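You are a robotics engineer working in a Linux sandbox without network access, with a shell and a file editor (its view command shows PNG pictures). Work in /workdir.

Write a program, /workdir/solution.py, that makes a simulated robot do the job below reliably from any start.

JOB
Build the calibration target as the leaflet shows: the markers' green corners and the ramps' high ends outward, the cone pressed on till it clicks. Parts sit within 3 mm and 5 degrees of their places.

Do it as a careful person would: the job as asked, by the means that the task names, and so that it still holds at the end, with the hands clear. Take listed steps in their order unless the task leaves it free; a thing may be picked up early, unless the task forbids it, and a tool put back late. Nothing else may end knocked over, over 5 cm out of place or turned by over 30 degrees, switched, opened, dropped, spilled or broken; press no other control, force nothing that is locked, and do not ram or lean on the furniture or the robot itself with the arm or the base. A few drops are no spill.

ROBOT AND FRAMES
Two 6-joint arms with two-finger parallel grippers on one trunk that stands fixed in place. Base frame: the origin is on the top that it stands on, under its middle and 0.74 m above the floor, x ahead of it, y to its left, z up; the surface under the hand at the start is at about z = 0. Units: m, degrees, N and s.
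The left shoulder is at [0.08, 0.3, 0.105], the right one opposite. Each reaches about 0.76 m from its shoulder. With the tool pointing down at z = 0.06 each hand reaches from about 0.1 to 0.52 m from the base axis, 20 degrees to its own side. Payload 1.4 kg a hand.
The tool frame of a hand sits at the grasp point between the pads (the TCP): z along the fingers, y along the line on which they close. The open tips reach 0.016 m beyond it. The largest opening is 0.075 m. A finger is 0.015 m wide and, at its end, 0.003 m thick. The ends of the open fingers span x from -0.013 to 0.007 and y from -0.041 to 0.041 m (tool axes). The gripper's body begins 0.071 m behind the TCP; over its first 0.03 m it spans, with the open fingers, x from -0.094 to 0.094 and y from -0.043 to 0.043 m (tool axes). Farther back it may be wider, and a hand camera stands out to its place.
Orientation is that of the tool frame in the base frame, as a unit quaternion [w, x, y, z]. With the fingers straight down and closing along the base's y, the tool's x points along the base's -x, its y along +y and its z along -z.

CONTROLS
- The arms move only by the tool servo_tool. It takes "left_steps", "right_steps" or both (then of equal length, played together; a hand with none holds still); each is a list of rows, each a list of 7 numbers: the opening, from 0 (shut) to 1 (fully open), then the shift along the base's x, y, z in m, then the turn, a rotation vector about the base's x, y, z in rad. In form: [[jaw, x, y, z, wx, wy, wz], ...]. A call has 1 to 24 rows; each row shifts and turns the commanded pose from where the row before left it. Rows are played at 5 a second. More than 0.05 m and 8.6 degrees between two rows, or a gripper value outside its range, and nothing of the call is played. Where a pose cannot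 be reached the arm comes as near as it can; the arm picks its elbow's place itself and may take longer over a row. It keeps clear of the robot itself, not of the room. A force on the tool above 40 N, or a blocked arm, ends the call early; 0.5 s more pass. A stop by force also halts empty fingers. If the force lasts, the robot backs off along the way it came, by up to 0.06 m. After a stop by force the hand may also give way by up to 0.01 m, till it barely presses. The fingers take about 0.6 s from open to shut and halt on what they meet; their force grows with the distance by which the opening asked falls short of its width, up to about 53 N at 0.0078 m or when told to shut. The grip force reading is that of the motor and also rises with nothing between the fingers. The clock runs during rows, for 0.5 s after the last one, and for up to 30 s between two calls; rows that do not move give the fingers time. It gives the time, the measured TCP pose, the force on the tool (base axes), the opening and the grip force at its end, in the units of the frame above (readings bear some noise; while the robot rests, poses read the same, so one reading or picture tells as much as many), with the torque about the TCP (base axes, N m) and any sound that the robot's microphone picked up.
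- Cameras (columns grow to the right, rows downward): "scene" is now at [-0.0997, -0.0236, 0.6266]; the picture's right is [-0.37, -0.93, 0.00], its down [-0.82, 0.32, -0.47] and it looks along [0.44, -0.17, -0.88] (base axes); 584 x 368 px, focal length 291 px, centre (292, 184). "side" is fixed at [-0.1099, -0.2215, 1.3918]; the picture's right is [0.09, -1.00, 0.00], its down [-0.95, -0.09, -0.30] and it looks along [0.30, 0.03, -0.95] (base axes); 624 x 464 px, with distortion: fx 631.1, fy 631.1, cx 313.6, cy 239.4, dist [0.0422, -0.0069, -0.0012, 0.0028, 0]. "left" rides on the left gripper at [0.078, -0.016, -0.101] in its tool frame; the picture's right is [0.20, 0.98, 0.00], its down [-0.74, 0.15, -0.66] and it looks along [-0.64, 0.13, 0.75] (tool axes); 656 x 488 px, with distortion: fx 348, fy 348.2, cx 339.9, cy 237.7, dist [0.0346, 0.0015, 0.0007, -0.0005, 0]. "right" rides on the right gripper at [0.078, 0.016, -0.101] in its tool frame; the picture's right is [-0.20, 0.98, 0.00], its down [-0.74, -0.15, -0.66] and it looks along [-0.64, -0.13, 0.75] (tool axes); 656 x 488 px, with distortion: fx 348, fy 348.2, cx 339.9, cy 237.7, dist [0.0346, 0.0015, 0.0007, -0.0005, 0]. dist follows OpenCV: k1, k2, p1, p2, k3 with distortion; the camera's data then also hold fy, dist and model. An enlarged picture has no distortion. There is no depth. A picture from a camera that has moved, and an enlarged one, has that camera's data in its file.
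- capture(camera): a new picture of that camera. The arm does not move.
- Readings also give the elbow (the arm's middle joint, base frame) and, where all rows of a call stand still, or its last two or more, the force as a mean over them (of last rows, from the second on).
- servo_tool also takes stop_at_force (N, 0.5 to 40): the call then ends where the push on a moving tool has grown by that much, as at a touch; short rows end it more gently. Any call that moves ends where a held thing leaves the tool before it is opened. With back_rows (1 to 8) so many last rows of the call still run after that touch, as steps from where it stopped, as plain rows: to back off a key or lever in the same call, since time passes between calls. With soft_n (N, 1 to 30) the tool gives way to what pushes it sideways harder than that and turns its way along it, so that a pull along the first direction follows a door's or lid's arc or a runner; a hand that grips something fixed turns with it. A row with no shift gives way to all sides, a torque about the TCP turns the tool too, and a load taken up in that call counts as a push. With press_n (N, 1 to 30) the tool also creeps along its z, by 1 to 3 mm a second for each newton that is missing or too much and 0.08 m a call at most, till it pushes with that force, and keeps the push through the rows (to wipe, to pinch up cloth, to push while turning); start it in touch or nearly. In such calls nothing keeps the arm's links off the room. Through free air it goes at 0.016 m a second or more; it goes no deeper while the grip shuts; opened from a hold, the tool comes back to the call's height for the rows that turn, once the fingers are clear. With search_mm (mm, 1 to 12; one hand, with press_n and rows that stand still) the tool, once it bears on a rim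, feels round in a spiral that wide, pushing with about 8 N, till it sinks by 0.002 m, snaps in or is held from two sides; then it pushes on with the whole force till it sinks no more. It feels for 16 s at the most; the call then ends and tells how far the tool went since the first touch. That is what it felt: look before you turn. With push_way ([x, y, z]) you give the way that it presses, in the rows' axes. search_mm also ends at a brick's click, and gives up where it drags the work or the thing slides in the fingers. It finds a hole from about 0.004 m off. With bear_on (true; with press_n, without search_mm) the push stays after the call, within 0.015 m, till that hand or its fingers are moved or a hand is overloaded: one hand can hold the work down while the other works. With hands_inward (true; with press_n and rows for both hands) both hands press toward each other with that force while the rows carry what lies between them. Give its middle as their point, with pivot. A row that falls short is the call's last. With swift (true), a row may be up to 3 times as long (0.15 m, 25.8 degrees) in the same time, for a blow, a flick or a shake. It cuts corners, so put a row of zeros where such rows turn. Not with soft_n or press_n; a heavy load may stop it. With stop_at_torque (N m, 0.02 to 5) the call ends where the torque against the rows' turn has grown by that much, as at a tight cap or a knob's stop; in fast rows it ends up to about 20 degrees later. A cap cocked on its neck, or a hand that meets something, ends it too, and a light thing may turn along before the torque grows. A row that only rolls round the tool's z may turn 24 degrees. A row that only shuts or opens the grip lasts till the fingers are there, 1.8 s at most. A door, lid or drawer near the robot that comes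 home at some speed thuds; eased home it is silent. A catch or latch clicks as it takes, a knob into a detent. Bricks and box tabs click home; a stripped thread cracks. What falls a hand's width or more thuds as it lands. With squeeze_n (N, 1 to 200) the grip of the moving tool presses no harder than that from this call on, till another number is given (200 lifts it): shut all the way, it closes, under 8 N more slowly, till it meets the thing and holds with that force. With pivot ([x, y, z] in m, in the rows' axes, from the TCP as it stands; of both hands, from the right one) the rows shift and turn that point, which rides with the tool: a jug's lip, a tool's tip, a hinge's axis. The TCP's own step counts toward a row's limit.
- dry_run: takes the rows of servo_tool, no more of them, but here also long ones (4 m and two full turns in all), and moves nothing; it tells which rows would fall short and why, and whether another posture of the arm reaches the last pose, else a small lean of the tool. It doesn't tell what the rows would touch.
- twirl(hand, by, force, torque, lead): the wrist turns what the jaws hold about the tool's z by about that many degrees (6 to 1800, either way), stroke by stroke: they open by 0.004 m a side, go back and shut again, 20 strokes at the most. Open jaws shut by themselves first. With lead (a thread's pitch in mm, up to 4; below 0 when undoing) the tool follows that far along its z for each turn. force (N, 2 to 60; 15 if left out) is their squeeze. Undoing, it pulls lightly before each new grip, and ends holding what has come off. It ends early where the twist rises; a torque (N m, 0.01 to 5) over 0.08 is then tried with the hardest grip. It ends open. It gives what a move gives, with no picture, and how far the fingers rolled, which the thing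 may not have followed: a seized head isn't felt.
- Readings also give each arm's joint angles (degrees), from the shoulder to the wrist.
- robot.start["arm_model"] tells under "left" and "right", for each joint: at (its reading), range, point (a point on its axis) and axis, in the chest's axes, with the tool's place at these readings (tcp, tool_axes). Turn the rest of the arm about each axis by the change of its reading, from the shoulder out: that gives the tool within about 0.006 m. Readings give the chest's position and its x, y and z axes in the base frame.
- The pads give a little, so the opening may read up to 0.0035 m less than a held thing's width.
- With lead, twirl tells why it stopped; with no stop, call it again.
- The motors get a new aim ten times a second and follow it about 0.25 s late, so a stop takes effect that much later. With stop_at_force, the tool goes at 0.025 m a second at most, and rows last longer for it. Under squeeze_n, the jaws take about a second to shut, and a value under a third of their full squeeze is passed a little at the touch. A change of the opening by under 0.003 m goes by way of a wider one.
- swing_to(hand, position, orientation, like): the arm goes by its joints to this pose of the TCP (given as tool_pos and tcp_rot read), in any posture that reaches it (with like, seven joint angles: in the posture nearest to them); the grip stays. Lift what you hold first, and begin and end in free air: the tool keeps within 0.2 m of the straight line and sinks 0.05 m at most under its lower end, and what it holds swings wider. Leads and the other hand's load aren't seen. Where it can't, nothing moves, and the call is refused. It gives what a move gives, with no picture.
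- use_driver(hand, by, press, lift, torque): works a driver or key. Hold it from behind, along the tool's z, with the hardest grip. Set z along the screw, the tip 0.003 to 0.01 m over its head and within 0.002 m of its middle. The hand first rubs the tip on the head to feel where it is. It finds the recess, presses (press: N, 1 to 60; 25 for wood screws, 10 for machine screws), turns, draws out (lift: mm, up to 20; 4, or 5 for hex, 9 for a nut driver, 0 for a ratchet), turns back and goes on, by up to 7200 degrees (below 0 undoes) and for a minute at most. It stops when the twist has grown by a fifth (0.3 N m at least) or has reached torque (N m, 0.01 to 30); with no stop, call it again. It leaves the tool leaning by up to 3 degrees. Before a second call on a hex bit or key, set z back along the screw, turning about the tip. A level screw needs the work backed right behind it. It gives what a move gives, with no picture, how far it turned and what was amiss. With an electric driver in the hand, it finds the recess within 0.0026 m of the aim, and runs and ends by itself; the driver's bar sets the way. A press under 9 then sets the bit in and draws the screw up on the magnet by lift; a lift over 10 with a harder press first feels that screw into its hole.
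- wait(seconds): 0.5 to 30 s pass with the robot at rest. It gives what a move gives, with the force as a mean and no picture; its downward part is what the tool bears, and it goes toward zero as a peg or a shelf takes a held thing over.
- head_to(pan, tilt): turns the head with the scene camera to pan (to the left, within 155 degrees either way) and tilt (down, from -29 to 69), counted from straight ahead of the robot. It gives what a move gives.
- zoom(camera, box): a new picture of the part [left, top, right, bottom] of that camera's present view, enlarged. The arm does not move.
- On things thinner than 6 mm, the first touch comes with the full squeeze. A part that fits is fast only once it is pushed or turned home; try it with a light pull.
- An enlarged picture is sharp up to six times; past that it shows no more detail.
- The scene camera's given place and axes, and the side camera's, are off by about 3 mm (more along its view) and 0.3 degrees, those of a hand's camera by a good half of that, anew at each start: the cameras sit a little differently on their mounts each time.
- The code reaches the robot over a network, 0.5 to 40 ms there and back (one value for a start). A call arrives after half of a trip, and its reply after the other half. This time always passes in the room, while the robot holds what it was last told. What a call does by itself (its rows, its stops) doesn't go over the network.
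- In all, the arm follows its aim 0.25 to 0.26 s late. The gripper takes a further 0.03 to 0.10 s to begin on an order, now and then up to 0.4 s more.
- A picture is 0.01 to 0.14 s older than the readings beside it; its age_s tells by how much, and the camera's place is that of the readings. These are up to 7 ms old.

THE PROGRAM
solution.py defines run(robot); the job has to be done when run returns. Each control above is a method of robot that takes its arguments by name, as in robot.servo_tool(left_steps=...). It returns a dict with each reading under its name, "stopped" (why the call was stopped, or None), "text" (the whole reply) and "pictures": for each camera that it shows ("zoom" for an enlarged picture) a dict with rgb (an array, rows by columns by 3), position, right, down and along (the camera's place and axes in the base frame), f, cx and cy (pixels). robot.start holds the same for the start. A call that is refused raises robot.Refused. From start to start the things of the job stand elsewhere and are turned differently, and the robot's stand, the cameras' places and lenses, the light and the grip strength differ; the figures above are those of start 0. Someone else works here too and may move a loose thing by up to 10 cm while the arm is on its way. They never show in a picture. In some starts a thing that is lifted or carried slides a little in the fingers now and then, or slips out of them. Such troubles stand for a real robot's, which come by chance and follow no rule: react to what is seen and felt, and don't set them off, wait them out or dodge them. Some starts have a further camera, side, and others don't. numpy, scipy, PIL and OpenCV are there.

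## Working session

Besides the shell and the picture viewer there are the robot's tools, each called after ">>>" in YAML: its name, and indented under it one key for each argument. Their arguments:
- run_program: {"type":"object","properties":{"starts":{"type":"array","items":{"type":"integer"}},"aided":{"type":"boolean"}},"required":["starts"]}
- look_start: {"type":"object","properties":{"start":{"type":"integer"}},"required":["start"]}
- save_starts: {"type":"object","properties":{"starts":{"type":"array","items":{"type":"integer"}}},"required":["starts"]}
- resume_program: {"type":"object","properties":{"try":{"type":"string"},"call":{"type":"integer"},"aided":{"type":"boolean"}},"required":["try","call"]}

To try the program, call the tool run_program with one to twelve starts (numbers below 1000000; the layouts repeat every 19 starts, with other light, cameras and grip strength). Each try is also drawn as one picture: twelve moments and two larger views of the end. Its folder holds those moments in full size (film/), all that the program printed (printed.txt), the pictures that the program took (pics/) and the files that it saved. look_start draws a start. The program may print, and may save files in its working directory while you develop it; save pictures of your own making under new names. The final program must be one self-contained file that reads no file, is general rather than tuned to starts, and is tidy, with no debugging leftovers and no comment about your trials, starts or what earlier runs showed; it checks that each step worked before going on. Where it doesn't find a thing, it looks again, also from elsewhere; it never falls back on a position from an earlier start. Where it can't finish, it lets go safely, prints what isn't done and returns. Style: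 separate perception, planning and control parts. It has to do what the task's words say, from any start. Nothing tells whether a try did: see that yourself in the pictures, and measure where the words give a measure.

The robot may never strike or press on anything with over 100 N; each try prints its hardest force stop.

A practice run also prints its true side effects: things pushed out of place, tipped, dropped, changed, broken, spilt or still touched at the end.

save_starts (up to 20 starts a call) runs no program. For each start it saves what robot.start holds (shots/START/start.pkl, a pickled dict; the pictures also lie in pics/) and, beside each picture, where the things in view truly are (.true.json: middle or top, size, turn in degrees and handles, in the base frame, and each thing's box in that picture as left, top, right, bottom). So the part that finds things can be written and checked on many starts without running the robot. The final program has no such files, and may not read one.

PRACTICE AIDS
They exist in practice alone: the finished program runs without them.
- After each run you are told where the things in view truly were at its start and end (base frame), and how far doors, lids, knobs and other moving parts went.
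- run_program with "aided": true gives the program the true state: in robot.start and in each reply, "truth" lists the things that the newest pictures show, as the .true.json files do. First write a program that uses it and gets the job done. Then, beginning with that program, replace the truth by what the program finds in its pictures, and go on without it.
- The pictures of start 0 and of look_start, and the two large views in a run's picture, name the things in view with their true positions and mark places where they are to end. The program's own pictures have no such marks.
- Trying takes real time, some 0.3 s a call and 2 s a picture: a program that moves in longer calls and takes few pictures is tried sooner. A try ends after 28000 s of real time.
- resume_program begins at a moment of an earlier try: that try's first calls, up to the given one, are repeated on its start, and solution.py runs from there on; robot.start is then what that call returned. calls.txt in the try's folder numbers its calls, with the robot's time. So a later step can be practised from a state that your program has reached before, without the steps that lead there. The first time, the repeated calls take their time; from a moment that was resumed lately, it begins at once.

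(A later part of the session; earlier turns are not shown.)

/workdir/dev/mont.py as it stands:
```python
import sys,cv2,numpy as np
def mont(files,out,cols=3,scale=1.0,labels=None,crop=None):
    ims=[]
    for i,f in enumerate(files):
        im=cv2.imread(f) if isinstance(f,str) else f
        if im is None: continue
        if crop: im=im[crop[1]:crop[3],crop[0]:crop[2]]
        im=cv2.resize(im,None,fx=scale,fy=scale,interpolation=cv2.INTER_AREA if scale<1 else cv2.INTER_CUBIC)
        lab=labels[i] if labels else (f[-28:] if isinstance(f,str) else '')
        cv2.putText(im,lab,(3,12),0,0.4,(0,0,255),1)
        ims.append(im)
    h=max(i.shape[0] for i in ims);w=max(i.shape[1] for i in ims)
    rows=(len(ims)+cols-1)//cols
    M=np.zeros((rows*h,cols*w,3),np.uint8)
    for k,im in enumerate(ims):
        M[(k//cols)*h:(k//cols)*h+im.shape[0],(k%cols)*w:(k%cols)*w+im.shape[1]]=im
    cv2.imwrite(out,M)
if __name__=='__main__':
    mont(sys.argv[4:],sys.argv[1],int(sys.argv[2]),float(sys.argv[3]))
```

>>> run_program:
  starts: [0,5,10]
  aided: true

```text
start 0: the program ran to its end; ended at 118 s after 136 calls; force stops 0; side effects: none; picture: runs/003_start0/film.png
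truly, at the start (base frame, m): medium ball post middle [0.282, 0.143, 0.044], turned -90.0 degrees; short ball post middle [0.222, 0.027, 0.034], turned -90.0 degrees; short ball post middle [0.222, 0.143, 0.034], turned -90.0 degrees; tall ball post middle [0.282, 0.027, 0.054], turned -90.0 degrees; medium ball post middle [0.222, 0.085, 0.044], turned -90.0 degrees; tall ball post middle [0.282, 0.085, 0.054], turned -90.0 degrees; corner marker middle [0.226, -0.425, 0.02], turned -90.0 degrees; corner marker middle [0.226, -0.495, 0.02], turned 0.0 degrees; corner marker middle [0.298, -0.425, 0.02], turned 0.0 degrees; corner marker middle [0.298, -0.565, 0.02], turned 180.0 degrees; ramp block middle [0.226, -0.565, 0.029], turned -90.0 degrees; ramp block middle [0.298, -0.495, 0.029], turned 0.0 degrees; steel spindle middle [0.365, 0.015, 0.038], turned -90.0 degrees; large step disc middle [0.475, -0.472, 0.006], turned -115.0 degrees; medium step disc middle [0.396, 0.099, 0.006], turned -107.0 degrees; small step disc middle [0.398, -0.431, 0.006], turned -107.0 degrees
truly, at the end (base frame, m): medium ball post middle [0.282, 0.143, 0.044], turned -90.0 degrees; short ball post middle [0.222, 0.027, 0.034], turned -90.0 degrees; short ball post middle [0.222, 0.143, 0.034], turned -90.0 degrees; tall ball post middle [0.282, 0.027, 0.054], turned -90.0 degrees; medium ball post middle [0.222, 0.085, 0.044], turned -90.0 degrees; tall ball post middle [0.282, 0.085, 0.054], turned -90.0 degrees; corner marker middle [0.226, -0.425, 0.02], turned -90.0 degrees; corner marker middle [0.226, -0.495, 0.02], turned 0.0 degrees; corner marker middle [0.298, -0.425, 0.02], turned 0.0 degrees; corner marker middle [0.298, -0.565, 0.02], turned 180.0 degrees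; ramp block middle [0.226, -0.565, 0.029], turned -90.0 degrees; ramp block middle [0.298, -0.495, 0.029], turned 0.0 degrees; steel spindle middle [0.365, 0.015, 0.038], turned -90.0 degrees; large step disc middle [0.475, -0.472, 0.006], turned -115.0 degrees; medium step disc middle [0.396, 0.099, 0.006], turned -107.0 degrees; small step disc middle [0.398, -0.431, 0.006], turned -107.0 degrees
ol's z of": [120.0, -120.0]}
step1-1 t 110.1 p [ 0.2817 -0.1956  0.0991] e_mm [ 1.7  2.4 -0.9] dq [ 0.2  0.6 -0.4 -0.1 -0.1  0.3] F [ 1.5  2.2 -0.2] w 0.075 0.1 {"right joints allow a turn about the tool's z of": [120.0, -120.0]}
step1-1 t 110.9 p [ 0.2823 -0.1976  0.0991] e_mm [ 2.3  2.4 -0.9] dq [ 0.2  0.8 -0.6 -0.2 -0.1  0.3] F [0.1 1.8 0. ] w 0.075 0.0 {"right joints allow a turn about the tool's z of": [120.0, -120.0]}
step21 t 111.6 p [ 0.2811 -0.1986  0.0993] e_mm [ 1.1  1.4 -2.7] dq [ 0.1  0.8 -0.2 -0.3 -0.1  0.2] F [ 1.3  1.3 -0.4] w 0.075 0.0 {"right joints allow a turn about the tool's z of": [120.0, -120.0]}
step21 t 112.4 p [ 0.2799 -0.1989  0.0997] e_mm [-0.1  1.1 -4.3] dq [ 0.1  0.9  0.2 -0.4 -0.1  0.2] F [-1.2  0.7 -2.4] w 0.075 0.2 {"right joints allow a turn about the tool's z of": [120.0, -120.0]}
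step21 t 113.1 p [ 0.2787 -0.1997  0.1004] e_mm [-1.3  0.3 -5.6] dq [ 0.1  0.8  0.6 -0.4 -0.1  0.2] F [ 0.2  0.7 -2.7] w 0.075 0.0 {"right joints allow a turn about the tool's z of": [120.0, -120.0]}
step21 t 113.9 p [ 0.2782 -0.1997  0.1029] e_mm [-1.8  0.3 -5.1] dq [ 0.1  0.7  0.6 -0.3 -0.1  0.2] F [-0.1  0.  -1.5] w 0.075 0.0 {"right joints allow a turn about the tool's z of": [120.0, -120.0]}
step21 t 114.6 p [ 0.2788 -0.2001  0.1052] e_mm [-1.2 -0.1 -4.8] dq [ 0.1  0.8  0.5 -0.3 -0.1  0.1] F [-1.   0.8 -1.8] w 0.075 0.1 {"right joints allow a turn about the tool's z of": [120.0, -120.0]}
step2-1 t 115.3 p [ 0.279  -0.2     0.1051] e_mm [-1.   0.  -2.9] dq [ 0.1  0.7  0.1  0.1 -0.1  0.1] F [ 0.4  1.1 -1.8] w 0.075 0.1 {"right joints allow a turn about the tool's z of": [120.0, -120.0]}
step2-1 t 116.1 p [ 0.2797 -0.1993  0.105 ] e_mm [-0.3  0.7 -1. ] dq [ 0.1  0.7 -0.3  0.3 -0.1  0.2] F [0.5 0.9 0.7] w 0.075 0.2 {"right joints allow a turn about the tool's z of": [120.0, -120.0]}
step2-1 t 116.8 p [ 0.2809 -0.1988  0.1042] e_mm [0.9 1.2 0.2] dq [ 0.1  0.7 -0.7  0.4 -0.1  0.2] F [1.5 2.5 2.5] w 0.075 0.1 {"right joints allow a turn about the tool's z of": [120.0, -120.0]}
step2-1 t 117.6 p [ 0.2806 -0.1989  0.1027] e_mm [0.6 1.1 0.7] dq [ 0.1  0.6 -0.8  0.4 -0.1  0.2] F [1.8 1.7 1.3] w 0.075 0.1 {"right joints allow a turn about the tool's z of": [120.0, -120.0]}
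step2-1 t 118.3 p [ 0.2808 -0.199   0.1007] e_mm [0.8 1.  0.7] dq [ 0.1  0.6 -0.7  0.4 -0.1  0.2] F [2.2 1.8 1.8] w 0.075 0.0 {"right joints allow a turn about the tool's z of": [120.0, -120.0]}
0.9895161823792891 1.2091554672487321 ['stopped', 'text', 'taken', 'truth', 'pictures']

start 5: the program ran to its end; ended at 123 s after 136 calls; force stops 0; side effects: none; picture: runs/003_start5/film.png
truly, at the start (base frame, m): medium ball post middle [0.282, 0.143, 0.044], turned -90.0 degrees; short ball post middle [0.222, 0.027, 0.034], turned -90.0 degrees; short ball post middle [0.222, 0.143, 0.034], turned -90.0 degrees; tall ball post middle [0.282, 0.027, 0.054], turned -90.0 degrees; medium ball post middle [0.222, 0.085, 0.044], turned -90.0 degrees; tall ball post middle [0.282, 0.085, 0.054], turned -90.0 degrees; corner marker middle [0.226, -0.425, 0.02], turned -90.0 degrees; corner marker middle [0.226, -0.495, 0.02], turned 0.0 degrees; corner marker middle [0.298, -0.425, 0.02], turned 0.0 degrees; corner marker middle [0.298, -0.565, 0.02], turned 180.0 degrees; ramp block middle [0.226, -0.565, 0.029], turned -90.0 degrees; ramp block middle [0.298, -0.495, 0.029], turned 0.0 degrees; steel spindle middle [0.365, 0.015, 0.038], turned -90.0 degrees; large step disc middle [0.458, -0.506, 0.006], turned -94.0 degrees; medium step disc middle [0.435, -0.031, 0.006], turned -80.0 degrees; small step disc middle [0.397, -0.338, 0.006], turned -70.0 degrees
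truly, at the end (base frame, m): medium ball post middle [0.282, 0.143, 0.044], turned -90.0 degrees; short ball post middle [0.222, 0.027, 0.034], turned -90.0 degrees; short ball post middle [0.222, 0.143, 0.034], turned -90.0 degrees; tall ball post middle [0.282, 0.027, 0.054], turned -90.0 degrees; medium ball post middle [0.222, 0.085, 0.044], turned -90.0 degrees; tall ball post middle [0.282, 0.085, 0.054], turned -90.0 degrees; corner marker middle [0.226, -0.425, 0.02], turned -90.0 degrees; corner marker middle [0.226, -0.495, 0.02], turned 0.0 degrees; corner marker middle [0.298, -0.425, 0.02], turned 0.0 degrees; corner marker middle [0.298, -0.565, 0.02], turned 180.0 degrees; ramp block middle [0.226, -0.565, 0.029], turned -90.0 degrees; ramp block middle [0.298, -0.495, 0.029], turned 0.0 degrees; steel spindle middle [0.365, 0.015, 0.038], turned -90.0 degrees; large step disc middle [0.458, -0.506, 0.006], turned -94.0 degrees; medium step disc middle [0.435, -0.031, 0.006], turned -80.0 degrees; small step disc middle [0.397, -0.338, 0.006], turned -70.0 degrees
: [120.0, -120.0]}
step1-1 t 114.2 p [ 0.2806 -0.1963  0.0987] e_mm [ 0.6  1.7 -1.3] dq [ 0.1  0.6 -0.3  0.  -0.2  0.1] F [2.2 2.7 0.5] w 0.0749 0.0 {"right joints allow a turn about the tool's z of": [120.0, -120.0]}
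step1-1 t 115.0 p [ 0.2811 -0.1982  0.0988] e_mm [ 1.1  1.8 -1.2] dq [ 0.1  0.6 -0.4 -0.1 -0.2  0.2] F [4.8 3.4 1.1] w 0.0749 0.1 {"right joints allow a turn about the tool's z of": [120.0, -120.0]}
step21 t 115.8 p [ 0.2806 -0.1988  0.099 ] e_mm [ 0.6  1.2 -3. ] dq [ 0.1  0.7  0.1 -0.3 -0.2  0.1] F [ 2.6  0.9 -1. ] w 0.0749 0.2 {"right joints allow a turn about the tool's z of": [120.0, -120.0]}
step21 t 116.6 p [ 0.2792 -0.1995  0.0994] e_mm [-0.8  0.5 -4.6] dq [ 0.1  0.7  0.5 -0.3 -0.2  0.1] F [-0.1  0.2 -1.5] w 0.0749 0.1 {"right joints allow a turn about the tool's z of": [120.0, -120.0]}
step21 t 117.4 p [ 0.2786 -0.2     0.1008] e_mm [-1.4  0.  -5.2] dq [ 0.1  0.7  0.6 -0.3 -0.2  0.1] F [-1.1 -0.1 -1.8] w 0.0749 0.1 {"right joints allow a turn about the tool's z of": [120.0, -120.0]}
step21 t 118.2 p [ 0.2788 -0.1998  0.1029] e_mm [-1.2  0.2 -5.1] dq [-0.   0.7  0.6 -0.4 -0.2  0.1] F [-0.5  1.  -1.6] w 0.0749 0.0 {"right joints allow a turn about the tool's z of": [120.0, -120.0]}
step21 t 119.0 p [ 0.2791 -0.2     0.1049] e_mm [-0.9  0.  -5.1] dq [-0.   0.7  0.5 -0.3 -0.2  0.1] F [ 1.1  0.9 -2. ] w 0.0749 0.1 {"right joints allow a turn about the tool's z of": [120.0, -120.0]}
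step2-1 t 119.8 p [ 0.2794 -0.1998  0.1047] e_mm [-0.6  0.2 -3.3] dq [-0.   0.7  0.1  0.  -0.2  0.1] F [ 1.5  1.1 -0.5] w 0.0749 0.0 {"right joints allow a turn about the tool's z of": [120.0, -120.0]}
step2-1 t 120.6 p [ 0.2802 -0.1993  0.1047] e_mm [ 0.2  0.7 -1.3] dq [ 0.1  0.7 -0.3  0.3 -0.2  0.1] F [2.3 1.5 0.2] w 0.0749 0.0 {"right joints allow a turn about the tool's z of": [120.0, -120.0]}
step2-1 t 121.4 p [ 0.2807 -0.1989  0.1039] e_mm [ 0.7  1.1 -0.1] dq [ 0.1  0.6 -0.5  0.4 -0.2  0.1] F [3.8 1.5 1.2] w 0.0749 0.0 {"right joints allow a turn about the tool's z of": [120.0, -120.0]}
step2-1 t 122.2 p [ 0.2809 -0.199   0.1022] e_mm [0.9 1.  0.2] dq [-0.   0.6 -0.5  0.4 -0.2 -0. ] F [2.8 1.5 1.4] w 0.0749 0.0 {"right joints allow a turn about the tool's z of": [120.0, -120.0]}
step2-1 t 123.0 p [ 0.2805 -0.199   0.1005] e_mm [0.5 1.  0.5] dq [-0.   0.5 -0.6  0.4 -0.2 -0. ] F [2.9 2.  1.5] w 0.0749 0.0 {"right joints allow a turn about the tool's z of": [120.0, -120.0]}
0.995373299627593 1.239927899452948 ['stopped', 'text', 'taken', 'truth', 'pictures']

start 10: the program ran to its end; ended at 121 s after 136 calls; force stops 0; side effects: none; picture: runs/003_start10/film.png
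truly, at the start (base frame, m): medium ball post middle [0.282, 0.143, 0.044], turned -90.0 degrees; short ball post middle [0.222, 0.027, 0.034], turned -90.0 degrees; short ball post middle [0.222, 0.143, 0.034], turned -90.0 degrees; tall ball post middle [0.282, 0.027, 0.054], turned -90.0 degrees; medium ball post middle [0.222, 0.085, 0.044], turned -90.0 degrees; tall ball post middle [0.282, 0.085, 0.054], turned -90.0 degrees; corner marker middle [0.226, -0.425, 0.02], turned -90.0 degrees; corner marker middle [0.226, -0.495, 0.02], turned 0.0 degrees; corner marker middle [0.298, -0.425, 0.02], turned 0.0 degrees; corner marker middle [0.298, -0.565, 0.02], turned 180.0 degrees; ramp block middle [0.226, -0.565, 0.029], turned -90.0 degrees; ramp block middle [0.298, -0.495, 0.029], turned 0.0 degrees; steel spindle middle [0.365, 0.015, 0.038], turned -90.0 degrees; large step disc middle [0.495, -0.422, 0.006], turned -107.0 degrees; medium step disc middle [0.385, 0.087, 0.006], turned -89.0 degrees; small step disc middle [0.404, -0.423, 0.006], turned -67.0 degrees
truly, at the end (base frame, m): medium ball post middle [0.282, 0.143, 0.044], turned -90.0 degrees; short ball post middle [0.222, 0.027, 0.034], turned -90.0 degrees; short ball post middle [0.222, 0.143, 0.034], turned -90.0 degrees; tall ball post middle [0.282, 0.027, 0.054], turned -90.0 degrees; medium ball post middle [0.222, 0.085, 0.044], turned -90.0 degrees; tall ball post middle [0.282, 0.085, 0.054], turned -90.0 degrees; corner marker middle [0.226, -0.425, 0.02], turned -90.0 degrees; corner marker middle [0.226, -0.495, 0.02], turned 0.0 degrees; corner marker middle [0.298, -0.425, 0.02], turned 0.0 degrees; corner marker middle [0.298, -0.565, 0.02], turned 180.0 degrees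; ramp block middle [0.226, -0.565, 0.029], turned -90.0 degrees; ramp block middle [0.298, -0.495, 0.029], turned 0.0 degrees; steel spindle middle [0.365, 0.015, 0.038], turned -90.0 degrees; large step disc middle [0.495, -0.422, 0.006], turned -107.0 degrees; medium step disc middle [0.385, 0.087, 0.006], turned -89.0 degrees; small step disc middle [0.404, -0.423, 0.006], turned -67.0 degrees
e tool's z of": [120.0, -120.0]}
step1-1 t 112.1 p [ 0.282  -0.1965  0.0992] e_mm [ 2.   1.5 -0.8] dq [ 0.   0.4 -0.3 -0.3 -0.1  0.2] F [2.8 3.4 0.9] w 0.075 0.0 {"right joints allow a turn about the tool's z of": [120.0, -120.0]}
step1-1 t 112.9 p [ 0.2824 -0.1976  0.0992] e_mm [ 2.4  2.4 -0.8] dq [ 0.2  0.5 -0.3 -0.3 -0.1  0.3] F [1.9 1.8 0.6] w 0.075 0.0 {"right joints allow a turn about the tool's z of": [120.0, -120.0]}
step21 t 113.6 p [ 0.2813 -0.1985  0.1001] e_mm [ 1.3  1.5 -1.9] dq [ 0.2  0.5 -0.  -0.5 -0.1  0.4] F [-0.4  0.6 -1.1] w 0.075 0.0 {"right joints allow a turn about the tool's z of": [120.0, -120.0]}
step21 t 114.4 p [ 0.2792 -0.1991  0.1007] e_mm [-0.8  0.9 -3.3] dq [ 0.2  0.4  0.4 -0.3 -0.1  0.4] F [ 0.5  0.6 -1.1] w 0.075 0.0 {"right joints allow a turn about the tool's z of": [120.0, -120.0]}
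step21 t 115.2 p [ 0.2787 -0.1998  0.1015] e_mm [-1.3  0.2 -4.5] dq [ 0.1  0.5  0.7 -0.5 -0.1  0.2] F [-1.6  0.3 -2.4] w 0.075 0.1 {"right joints allow a turn about the tool's z of": [120.0, -120.0]}
step21 t 115.9 p [ 0.2784 -0.1998  0.1039] e_mm [-1.6  0.2 -4.1] dq [ 0.1  0.3  0.7 -0.4 -0.1  0.2] F [-0.4 -0.1 -1.5] w 0.075 0.0 {"right joints allow a turn about the tool's z of": [120.0, -120.0]}
step21 t 116.7 p [ 0.2787 -0.1996  0.1053] e_mm [-1.3  0.4 -4.7] dq [ 0.2  0.3  0.8 -0.7 -0.1  0.2] F [-0.7  0.  -2.3] w 0.075 0.0 {"right joints allow a turn about the tool's z of": [120.0, -120.0]}
step2-1 t 117.5 p [ 0.2791 -0.1997  0.1052] e_mm [-0.9  0.3 -2.8] dq [ 0.1  0.3  0.4 -0.3 -0.1  0.2] F [ 0.8  1.5 -0.2] w 0.075 0.1 {"right joints allow a turn about the tool's z of": [120.0, -120.0]}
step2-1 t 118.3 p [ 0.2796 -0.1994  0.105 ] e_mm [-0.4  0.6 -1. ] dq [ 0.1  0.3 -0.   0.  -0.1  0.2] F [3.3 1.9 0.8] w 0.075 0.1 {"right joints allow a turn about the tool's z of": [120.0, -120.0]}
step2-1 t 119.0 p [ 0.2806 -0.1988  0.1044] e_mm [0.6 1.2 0.4] dq [ 0.2  0.2 -0.3  0.2 -0.1  0.3] F [2.3 1.2 2.1] w 0.075 0.1 {"right joints allow a turn about the tool's z of": [120.0, -120.0]}
step2-1 t 119.8 p [ 0.2803 -0.1992  0.1027] e_mm [0.3 0.8 0.7] dq [ 0.1  0.2 -0.4  0.2 -0.1  0.2] F [2.3 1.9 1.4] w 0.075 0.1 {"right joints allow a turn about the tool's z of": [120.0, -120.0]}
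step2-1 t 120.6 p [ 0.2803 -0.1992  0.1007] e_mm [0.3 0.8 0.7] dq [ 0.1  0.1 -0.2  0.2 -0.1  0.2] F [1.8 1.4 2.4] w 0.075 0.1 {"right joints allow a turn about the tool's z of": [120.0, -120.0]}
1.0077693353999744 1.220899470390812 ['stopped', 'text', 'taken', 'truth', 'pictures']
```

```bash
cd /workdir; ls runs runs/*start5
```

```text
runs:
002_start0
003_start0
003_start10
003_start5

runs/003_start5:
calls.txt
film
film.png
log.pkl
pics
printed.txt
solution.py
```

```bash
cd /workdir; head -30 runs/003_start5/printed.txt | cut -c1-150; ls runs/003_start5/pics | grep zoom.png | tr '\n' ' '; python3 dev/mont.py view/a.png 3 1.0 $(ls runs/003_start5/pics/*zoom.png | sed -n '1,3p;5,8p;10,11p')
```

```text
/workdir/runs/003_start5
up t 1.6 p [ 0.3006 -0.2985  0.1482] e_mm [ 0.6  1.5 -1.8] dq [ 0.2  0.4 -0.  -0.  -0.2  0.2] F [ 6.  -0.2  2.1] w 0.0749 0.0 {"right joints allow a t
park t 5.8 p [ 0.0592 -0.5518  0.1484] e_mm [-0.8 -1.8 -1.6] dq [ 0.1  0.6 -0.3 -0.1  0.4 -0.1] F [ 0.9 -1.8  0.6] w 0.0749 0.0 {"right joints allow a
up t 16.6 p [ 0.2987 -0.299   0.1497] e_mm [-1.3  1.  -0.3] dq [-0.3 -0.3  0.4 -0.1 -0.7  0.4] F [-4.6 -0.7 -2.6] w 0.0749 0.0 {"right joints allow a 
cal t 20.4 p [ 0.2936 -0.2363  0.0826] e_mm [-0.1  0.5  0.1] dq [-0.3  0.4 -0.4  0.5 -0.4 -0.4] F [ 2.9 -0.3  1.3] w 0.0749 0.0 {"right joints allow a
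cal t 24.6 p [ 0.3203 -0.1846  0.1236] e_mm [-1.  -1.7 -0.2] dq [-0.1 -0.4  0.5 -0.2  0.4  0.5] F [-3.4 -1.1 -1.5] w 0.0749 0.1 {"right joints allow a
cal t 28.6 p [ 0.3139 -0.2776  0.1309] e_mm [ 2.3  2.  -0.5] dq [ 0.3  0.6 -0.4 -0.1 -0.3 -0.4] F [2.7 0.5 0. ] w 0.0749 0.0 {"right joints allow a tu
cal t 31.2 p [ 0.2497 -0.1432  0.1147] e_mm [ 2.1 -1.3  2.2] dq [-0.4 -0.1 -0.5  0.3  0.4  0.4] F [ 1.2 -0.4  1.1] w 0.0749 0.0 {"right joints allow a
cal t 35.3 p [ 0.2357 -0.2589  0.1209] e_mm [2.9 1.2 0.7] dq [ 0.4  0.5 -0.5 -0.3  0.6  0.7] F [2.2 0.7 0.7] w 0.0749 0.0 {"right joints allow a turn 
cal t 37.1 p [ 0.2685 -0.1206  0.1385] e_mm [ 0.1 -0.2 -0.4] dq [-0.2 -0.3  0.4 -0.4 -0.3 -0.4] F [-1.9 -3.7 -3.3] w 0.0749 0.0 {"right joints allow a
cal t 38.9 p [ 0.2995 -0.2178  0.0872] e_mm [ 0.7 -0.  -0.9] dq [ 0.1  0.6 -0.3  0.1  0.3  0.3] F [2.7 1.9 0.3] w 0.0749 0.1 {"right joints allow a tu
cal t 41.1 p [ 0.2606 -0.2036  0.13  ] e_mm [-0.4 -1.3 -3.4] dq [-0.3  0.6  0.3 -0.1 -0.1  0.4] F [ 0.7  0.4 -1.4] w 0.0749 0.0 {"right joints allow a
cal t 45.7 p [ 0.2828 -0.2278  0.1156] e_mm [-4.4  0.7 -0.1] dq [ 0.2 -0.5  0.5  0.4 -0.4 -0.6] F [-2.8 -0.9 -2.2] w 0.0749 0.0 {"right joints allow a
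cal t 48.1 p [ 0.3169 -0.242   0.1171] e_mm [-2.1  1.7 -0.3] dq [ 0.3 -0.3  0.3 -0.  -0.3 -0.5] F [-2.2  1.  -2.2] w 0.0749 0.1 {"right joints allow a
cal t 49.1 p [ 0.3072 -0.2417  0.1284] e_mm [-1.5  0.  -4.2] dq [ 0.3  0.7  0.4 -0.1  0.3 -0.6] F [ 0.6 -1.8 -1.9] w 0.0749 0.1 {"right joints allow a
cal t 51.2 p [ 0.2464 -0.2087  0.128 ] e_mm [ 1.4 -0.8  0.2] dq [-0.1  0.5 -0.5  0.2  0.3  0.5] F [ 2.2 -0.2  0.8] w 0.0749 0.0 {"right joints allow a
cal t 54.6 p [ 0.2716 -0.2475  0.0879] e_mm [1.1 0.7 2.5] dq [ 0.3 -0.3 -0.4  0.2  0.4  0.5] F [2.  1.5 1.7] w 0.0749 0.1 {"right joints allow a turn 
cal t 56.8 p [ 0.2961 -0.2467  0.1364] e_mm [-1.1  1.4 -0.1] dq [ 0.2 -0.3  0.3 -0.1 -0.4 -0.5] F [-2.  -0.7 -2.6] w 0.0749 0.0 {"right joints allow a
cal t 61.2 p [ 0.294  -0.1333  0.111 ] e_mm [ 1.1 -1.6  4.6] dq [-0.3 -0.5 -0.5  0.6  0.2  0.3] F [-0.1 -0.4  1.3] w 0.0749 0.0 {"right joints allow a
cal t 62.6 p [ 0.2741 -0.1788  0.1398] e_mm [1.6 2.  0.1] dq [ 0.2  0.6 -0.5 -0.   0.1  0.3] F [2.8 3.4 2.2] w 0.0749 0.1 {"right joints allow a turn 
cal t 64.4 p [ 0.3022 -0.2012  0.1118] e_mm [-3.6 -0.8  0. ] dq [ 0.  -0.7  0.7  0.4 -0.5 -0.9] F [-2.1 -0.5 -0.3] w 0.0749 0.0 {"right joints allow a
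cal t 69.8 p [ 0.3019 -0.1648  0.134 ] e_mm [-1.5  1.4 -1.9] dq [ 0.1 -0.   0.4 -0.4 -0.4 -0.5] F [-1.2 -1.3 -2.4] w 0.0749 0.1 {"right joints allow a
cal t 70.6 p [ 0.3019 -0.1648  0.134 ] e_mm [-1.5  1.4 -1.9] dq [ 0.1 -0.   0.4 -0.4 -0.4 -0.6] F [-1.1 -0.7 -1. ] w 0.0749 0.2 {"right joints allow a
cal t 76.0 p [ 0.3206 -0.1315  0.0875] e_mm [ 0.8 -1.7  4.2] dq [-0.2 -0.5 -0.4  0.5  0.3  0.2] F [-2.8 -2.1  0.7] w 0.0749 0.0 {"right joints allow a
cal t 76.9 p [ 0.3242 -0.1262  0.0855] e_mm [ 1.5 -1.1  4.6] dq [-0.1 -0.5 -0.5  0.4  0.3  0.3] F [ 0.  -0.1  0. ] w 0.0749 0.1 {"right joints allow a
cal t 78.9 p [ 0.3283 -0.2535  0.1376] e_mm [ 2.6  2.7 -0.8] dq [ 0.5  0.6 -0.4 -0.3  0.3  0.7] F [1.5 1.9 0.3] w 0.0749 0.1 {"right joints allow a tu
cal t 80.4 p [ 0.2785 -0.242   0.1288] e_mm [0.5 0.8 0.7] dq [-0.1  0.6 -0.7  0.6 -0.5 -0.2] F [3.4 0.7 1.8] w 0.0749 0.0 {"right joints allow a turn 
cal t 85.8 p [ 0.2542 -0.2174  0.1338] e_mm [-2.3  0.9 -1.4] dq [ 0.4 -0.3  0.6 -0.2 -0.3 -0.6] F [-4.3 -2.4 -3.5] w 0.0749 0.0 {"right joints allow a
cal t 87.9 p [ 0.2814 -0.2077  0.1351] e_mm [-2.5  1.5 -0.8] dq [ 0.2 -0.4  0.6 -0.1 -0.3 -0.4] F [-1.5 -0.6 -2.4] w 0.0749 0.0 {"right joints allow a
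cal t 89.5 p [ 0.2925 -0.2741  0.123 ] e_mm [ 1.1  1.4 -0.2] dq [ 0.3  0.4 -0.3  0.2  0.   0.4] F [2.2 1.3 1.1] w 0.0749 0.1 {"right joints allow a tu
006_zoom.png 007_zoom.png 008_zoom.png 009_zoom.png 012_zoom.png 013_zoom.png 016_zoom.png 019_zoom.png 020_zoom.png 021_zoom.png 022_zoom.png 
```

View /workdir/view/a.png

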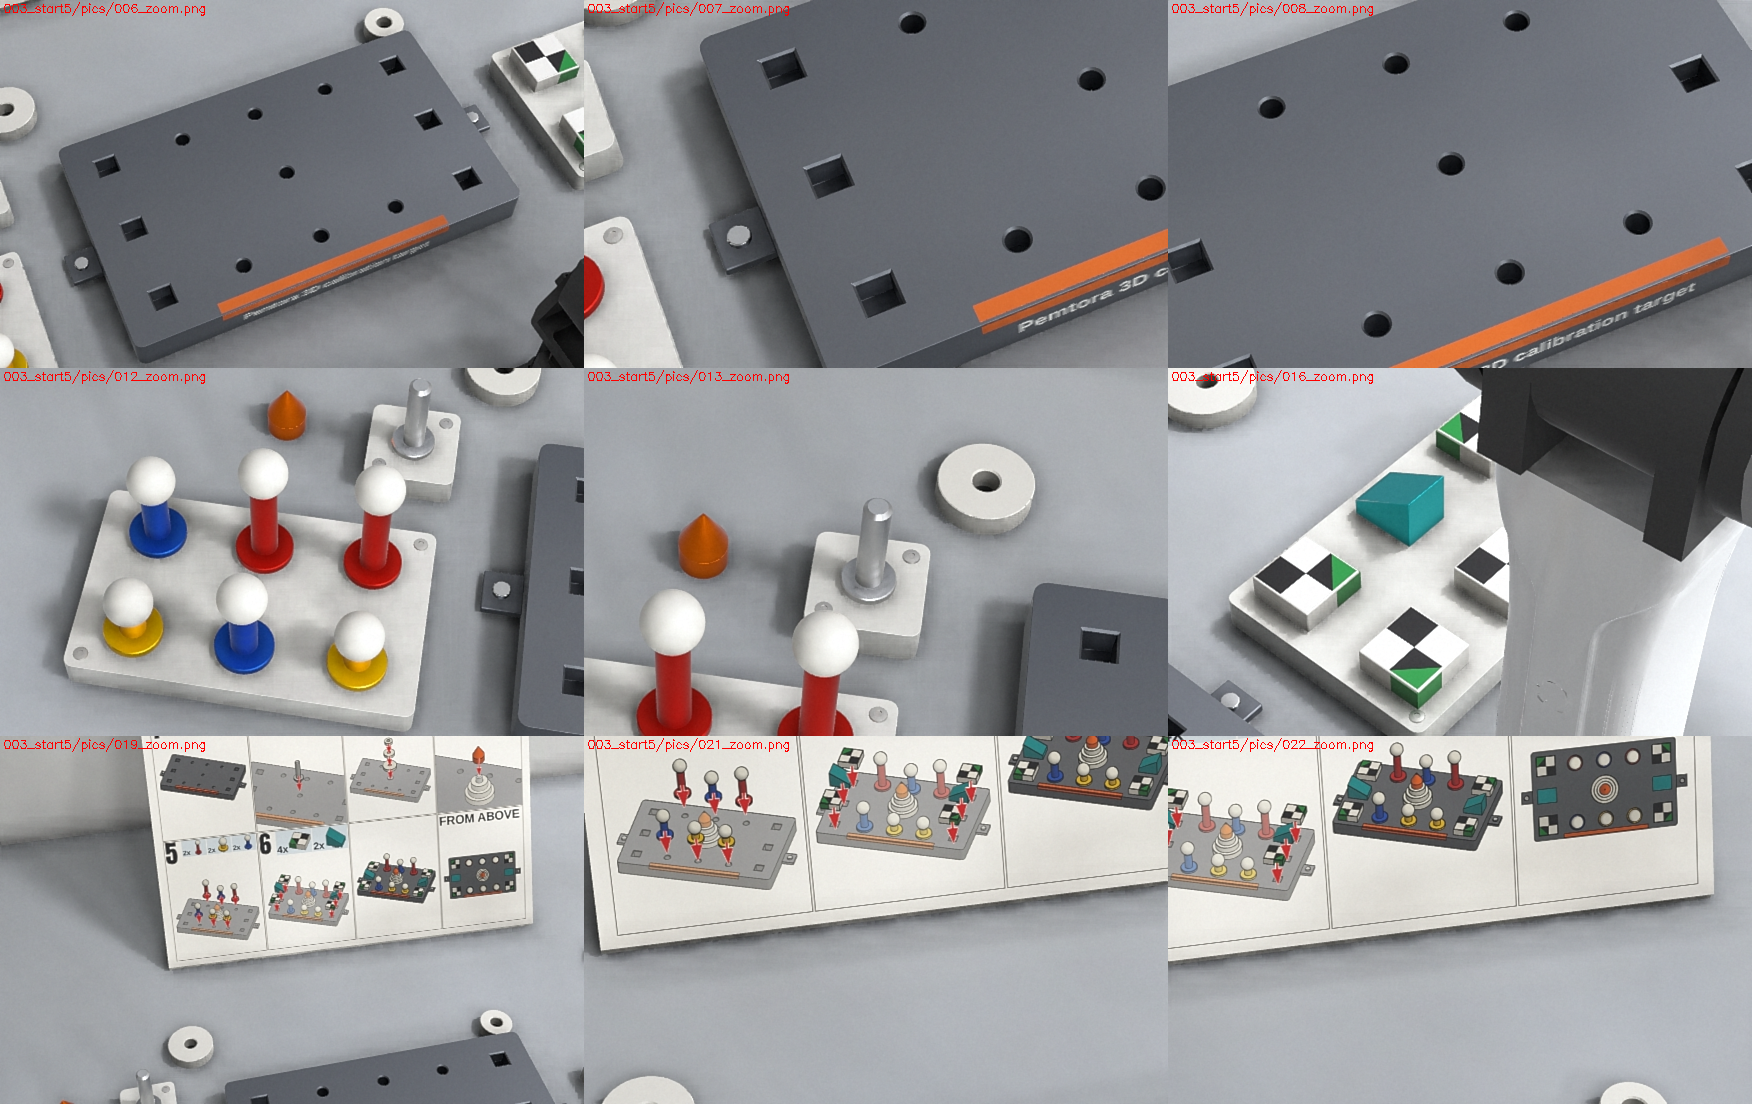

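```bash
cd /workdir; cat > dev/util.py <<'E'
import sys,pickle,numpy as np,cv2
sys.path.insert(0,'/workdir/dev'); sys.path.insert(0,'/workdir')
from mont import mont
np.set_printoptions(precision=4,suppress=True,linewidth=170)
def proj(c,P):
    d=np.asarray(P)-c['position'];z=d@c['along'];x=d@c['right']/z;y=d@c['down']/z
    if 'dist' in c:
        k1,k2,p1,p2,k3=c['dist'];r=x*x+y*y;g=1+r*(k1+r*(k2+r*k3))
        x,y=x*g+2*p1*x*y+p2*(r+2*x*x),y*g+p1*(r+2*y*y)+2*p2*x*y
    return np.stack([c['cx']+c['f']*x,c['cy']+c.get('fy',c['f'])*y],-1)
def ortho(c,x0,x1,y0,y1,z,res):
    X,Y=np.meshgrid(np.arange(x1,x0,-res),np.arange(y1,y0,-res),indexing='ij')
    uv=(proj(c,np.stack([X,Y,0*X+z],-1))-0.5).astype(np.float32)
    return cv2.remap(c['rgb'],uv[...,0],uv[...,1],cv2.INTER_CUBIC)
def bgr(a): return np.ascontiguousarray(a[...,::-1])
def load(p): return pickle.load(open(p,'rb'))
E
python3 - <<'E'
import sys; sys.path.insert(0,'dev')
from util import *
L=load('runs/003_start5/log.pkl')
P=[l for l in L if 'pic' in l and l['tag']=='cal']
ims=[bgr(l['pic']['rgb']) for l in P[:4]]
c=[l for l in L if 'pic' in l and l['tag']=='plate'][0]['pic']
ims.append(bgr(ortho(c,0.15,0.41,-0.38,-0.02,0.02,0.00055)))
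c=P[1]['pic']
ims.append(bgr(ortho(c,0.15,0.41,-0.38,-0.02,0.02,0.00055)))
mont(ims,'view/a.png',3,0.85)
for s in (0,5,10):
    L=load(f'runs/003_start{s}/log.pkl')
    c=[l for l in L if 'pic' in l and l['tag']=='plate'][0]['pic']
    o=ortho(c,0.15,0.41,-0.38,-0.02,0.02,0.00025).mean(2).astype(np.float32)
    bg=cv2.medianBlur(o.astype(np.uint8),151)
    n,lab,st,cen=cv2.connectedComponentsWithStats((o<0.7*bg).astype(np.uint8))
    print(s,[(round(410-cen[i,1]/4,1),round(-20-cen[i,0]/4,1),st[i,3]/4,st[i,2]/4) for i in range(1,n) if 800<st[i,4]<6000 and st[i,2]<90 and st[i,3]<90].__repr__().replace('np.float64',''))
    print([t['name'] for t in [l for l in L if 'pic' in l and l['tag']=='posts'][0]['truth']] )
E
```

```text
0 [((375.9), (-58.4), (8.75), (17.5)), ((371.9), (-339.6), (19.25), (18.0)), ((348.6), (-81.3), (15.75), (17.0)), ((347.9), (-316.3), (16.25), (17.25)), ((348.3), (-139.8), (10.75), (12.0)), ((348.2), (-198.7), (10.5), (12.0)), ((348.1), (-257.5), (10.75), (12.0)), ((289.7), (-81.0), (16.25), (16.75)), ((289.1), (-316.1), (15.75), (17.0)), ((289.5), (-198.5), (10.75), (12.25)), ((231.0), (-81.0), (16.0), (16.75)), ((230.4), (-315.8), (16.25), (16.75)), ((230.8), (-139.6), (10.5), (12.25)), ((230.7), (-198.2), (11.0), (12.25)), ((230.5), (-257.0), (11.0), (12.25))]
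['medium ball post', 'short ball post', 'short ball post', 'tall ball post', 'medium ball post', 'tall ball post', 'corner marker', 'corner marker', 'corner marker', 'corner marker', 'ramp block', 'ramp block', 'steel spindle', 'large step disc', 'medium step disc', 'small step disc']
5 [((391.7), (-332.4), (11.5), (12.0)), ((371.6), (-342.7), (17.0), (10.25)), ((349.0), (-84.3), (15.0), (16.25)), ((348.2), (-317.5), (15.5), (16.25)), ((349.0), (-142.7), (10.25), (11.25)), ((348.7), (-259.3), (10.5), (11.75)), ((348.8), (-200.9), (10.25), (11.5)), ((309.2), (-378.0), (19.75), (6.25)), ((290.5), (-84.2), (15.25), (16.25)), ((289.7), (-317.3), (15.25), (16.5)), ((290.3), (-200.8), (10.5), (11.75)), ((232.1), (-84.0), (15.5), (16.5)), ((231.3), (-317.2), (15.5), (16.5)), ((232.1), (-142.4), (10.5), (11.75)), ((231.8), (-200.6), (10.5), (12.0)), ((231.8), (-259.0), (10.5), (11.75))]
['medium ball post', 'short ball post', 'short ball post', 'tall ball post', 'medium ball post', 'tall ball post', 'corner marker', 'corner marker', 'corner marker', 'corner marker', 'ramp block', 'ramp block', 'steel spindle', 'large step disc', 'medium step disc', 'small step disc']
10 [((380.7), (-345.3), (16.5), (14.0)), ((355.7), (-319.4), (15.75), (17.0)), ((354.9), (-81.9), (15.75), (17.0)), ((355.2), (-200.7), (10.5), (11.5)), ((355.5), (-260.0), (10.5), (11.25)), ((355.2), (-141.3), (10.5), (12.25)), ((295.4), (-82.0), (15.75), (16.75)), ((296.0), (-319.3), (15.25), (16.5)), ((295.9), (-200.6), (10.75), (12.0)), ((236.7), (-319.2), (16.0), (17.0)), ((236.0), (-82.0), (15.75), (16.75)), ((236.3), (-141.2), (11.0), (12.0)), ((236.6), (-260.0), (10.75), (12.25)), ((236.4), (-200.5), (10.75), (12.0))]
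['medium ball post', 'short ball post', 'short ball post', 'tall ball post', 'medium ball post', 'tall ball post', 'corner marker', 'corner marker', 'corner marker', 'corner marker', 'ramp block', 'ramp block', 'steel spindle', 'large step disc', 'medium step disc', 'small step disc']
```

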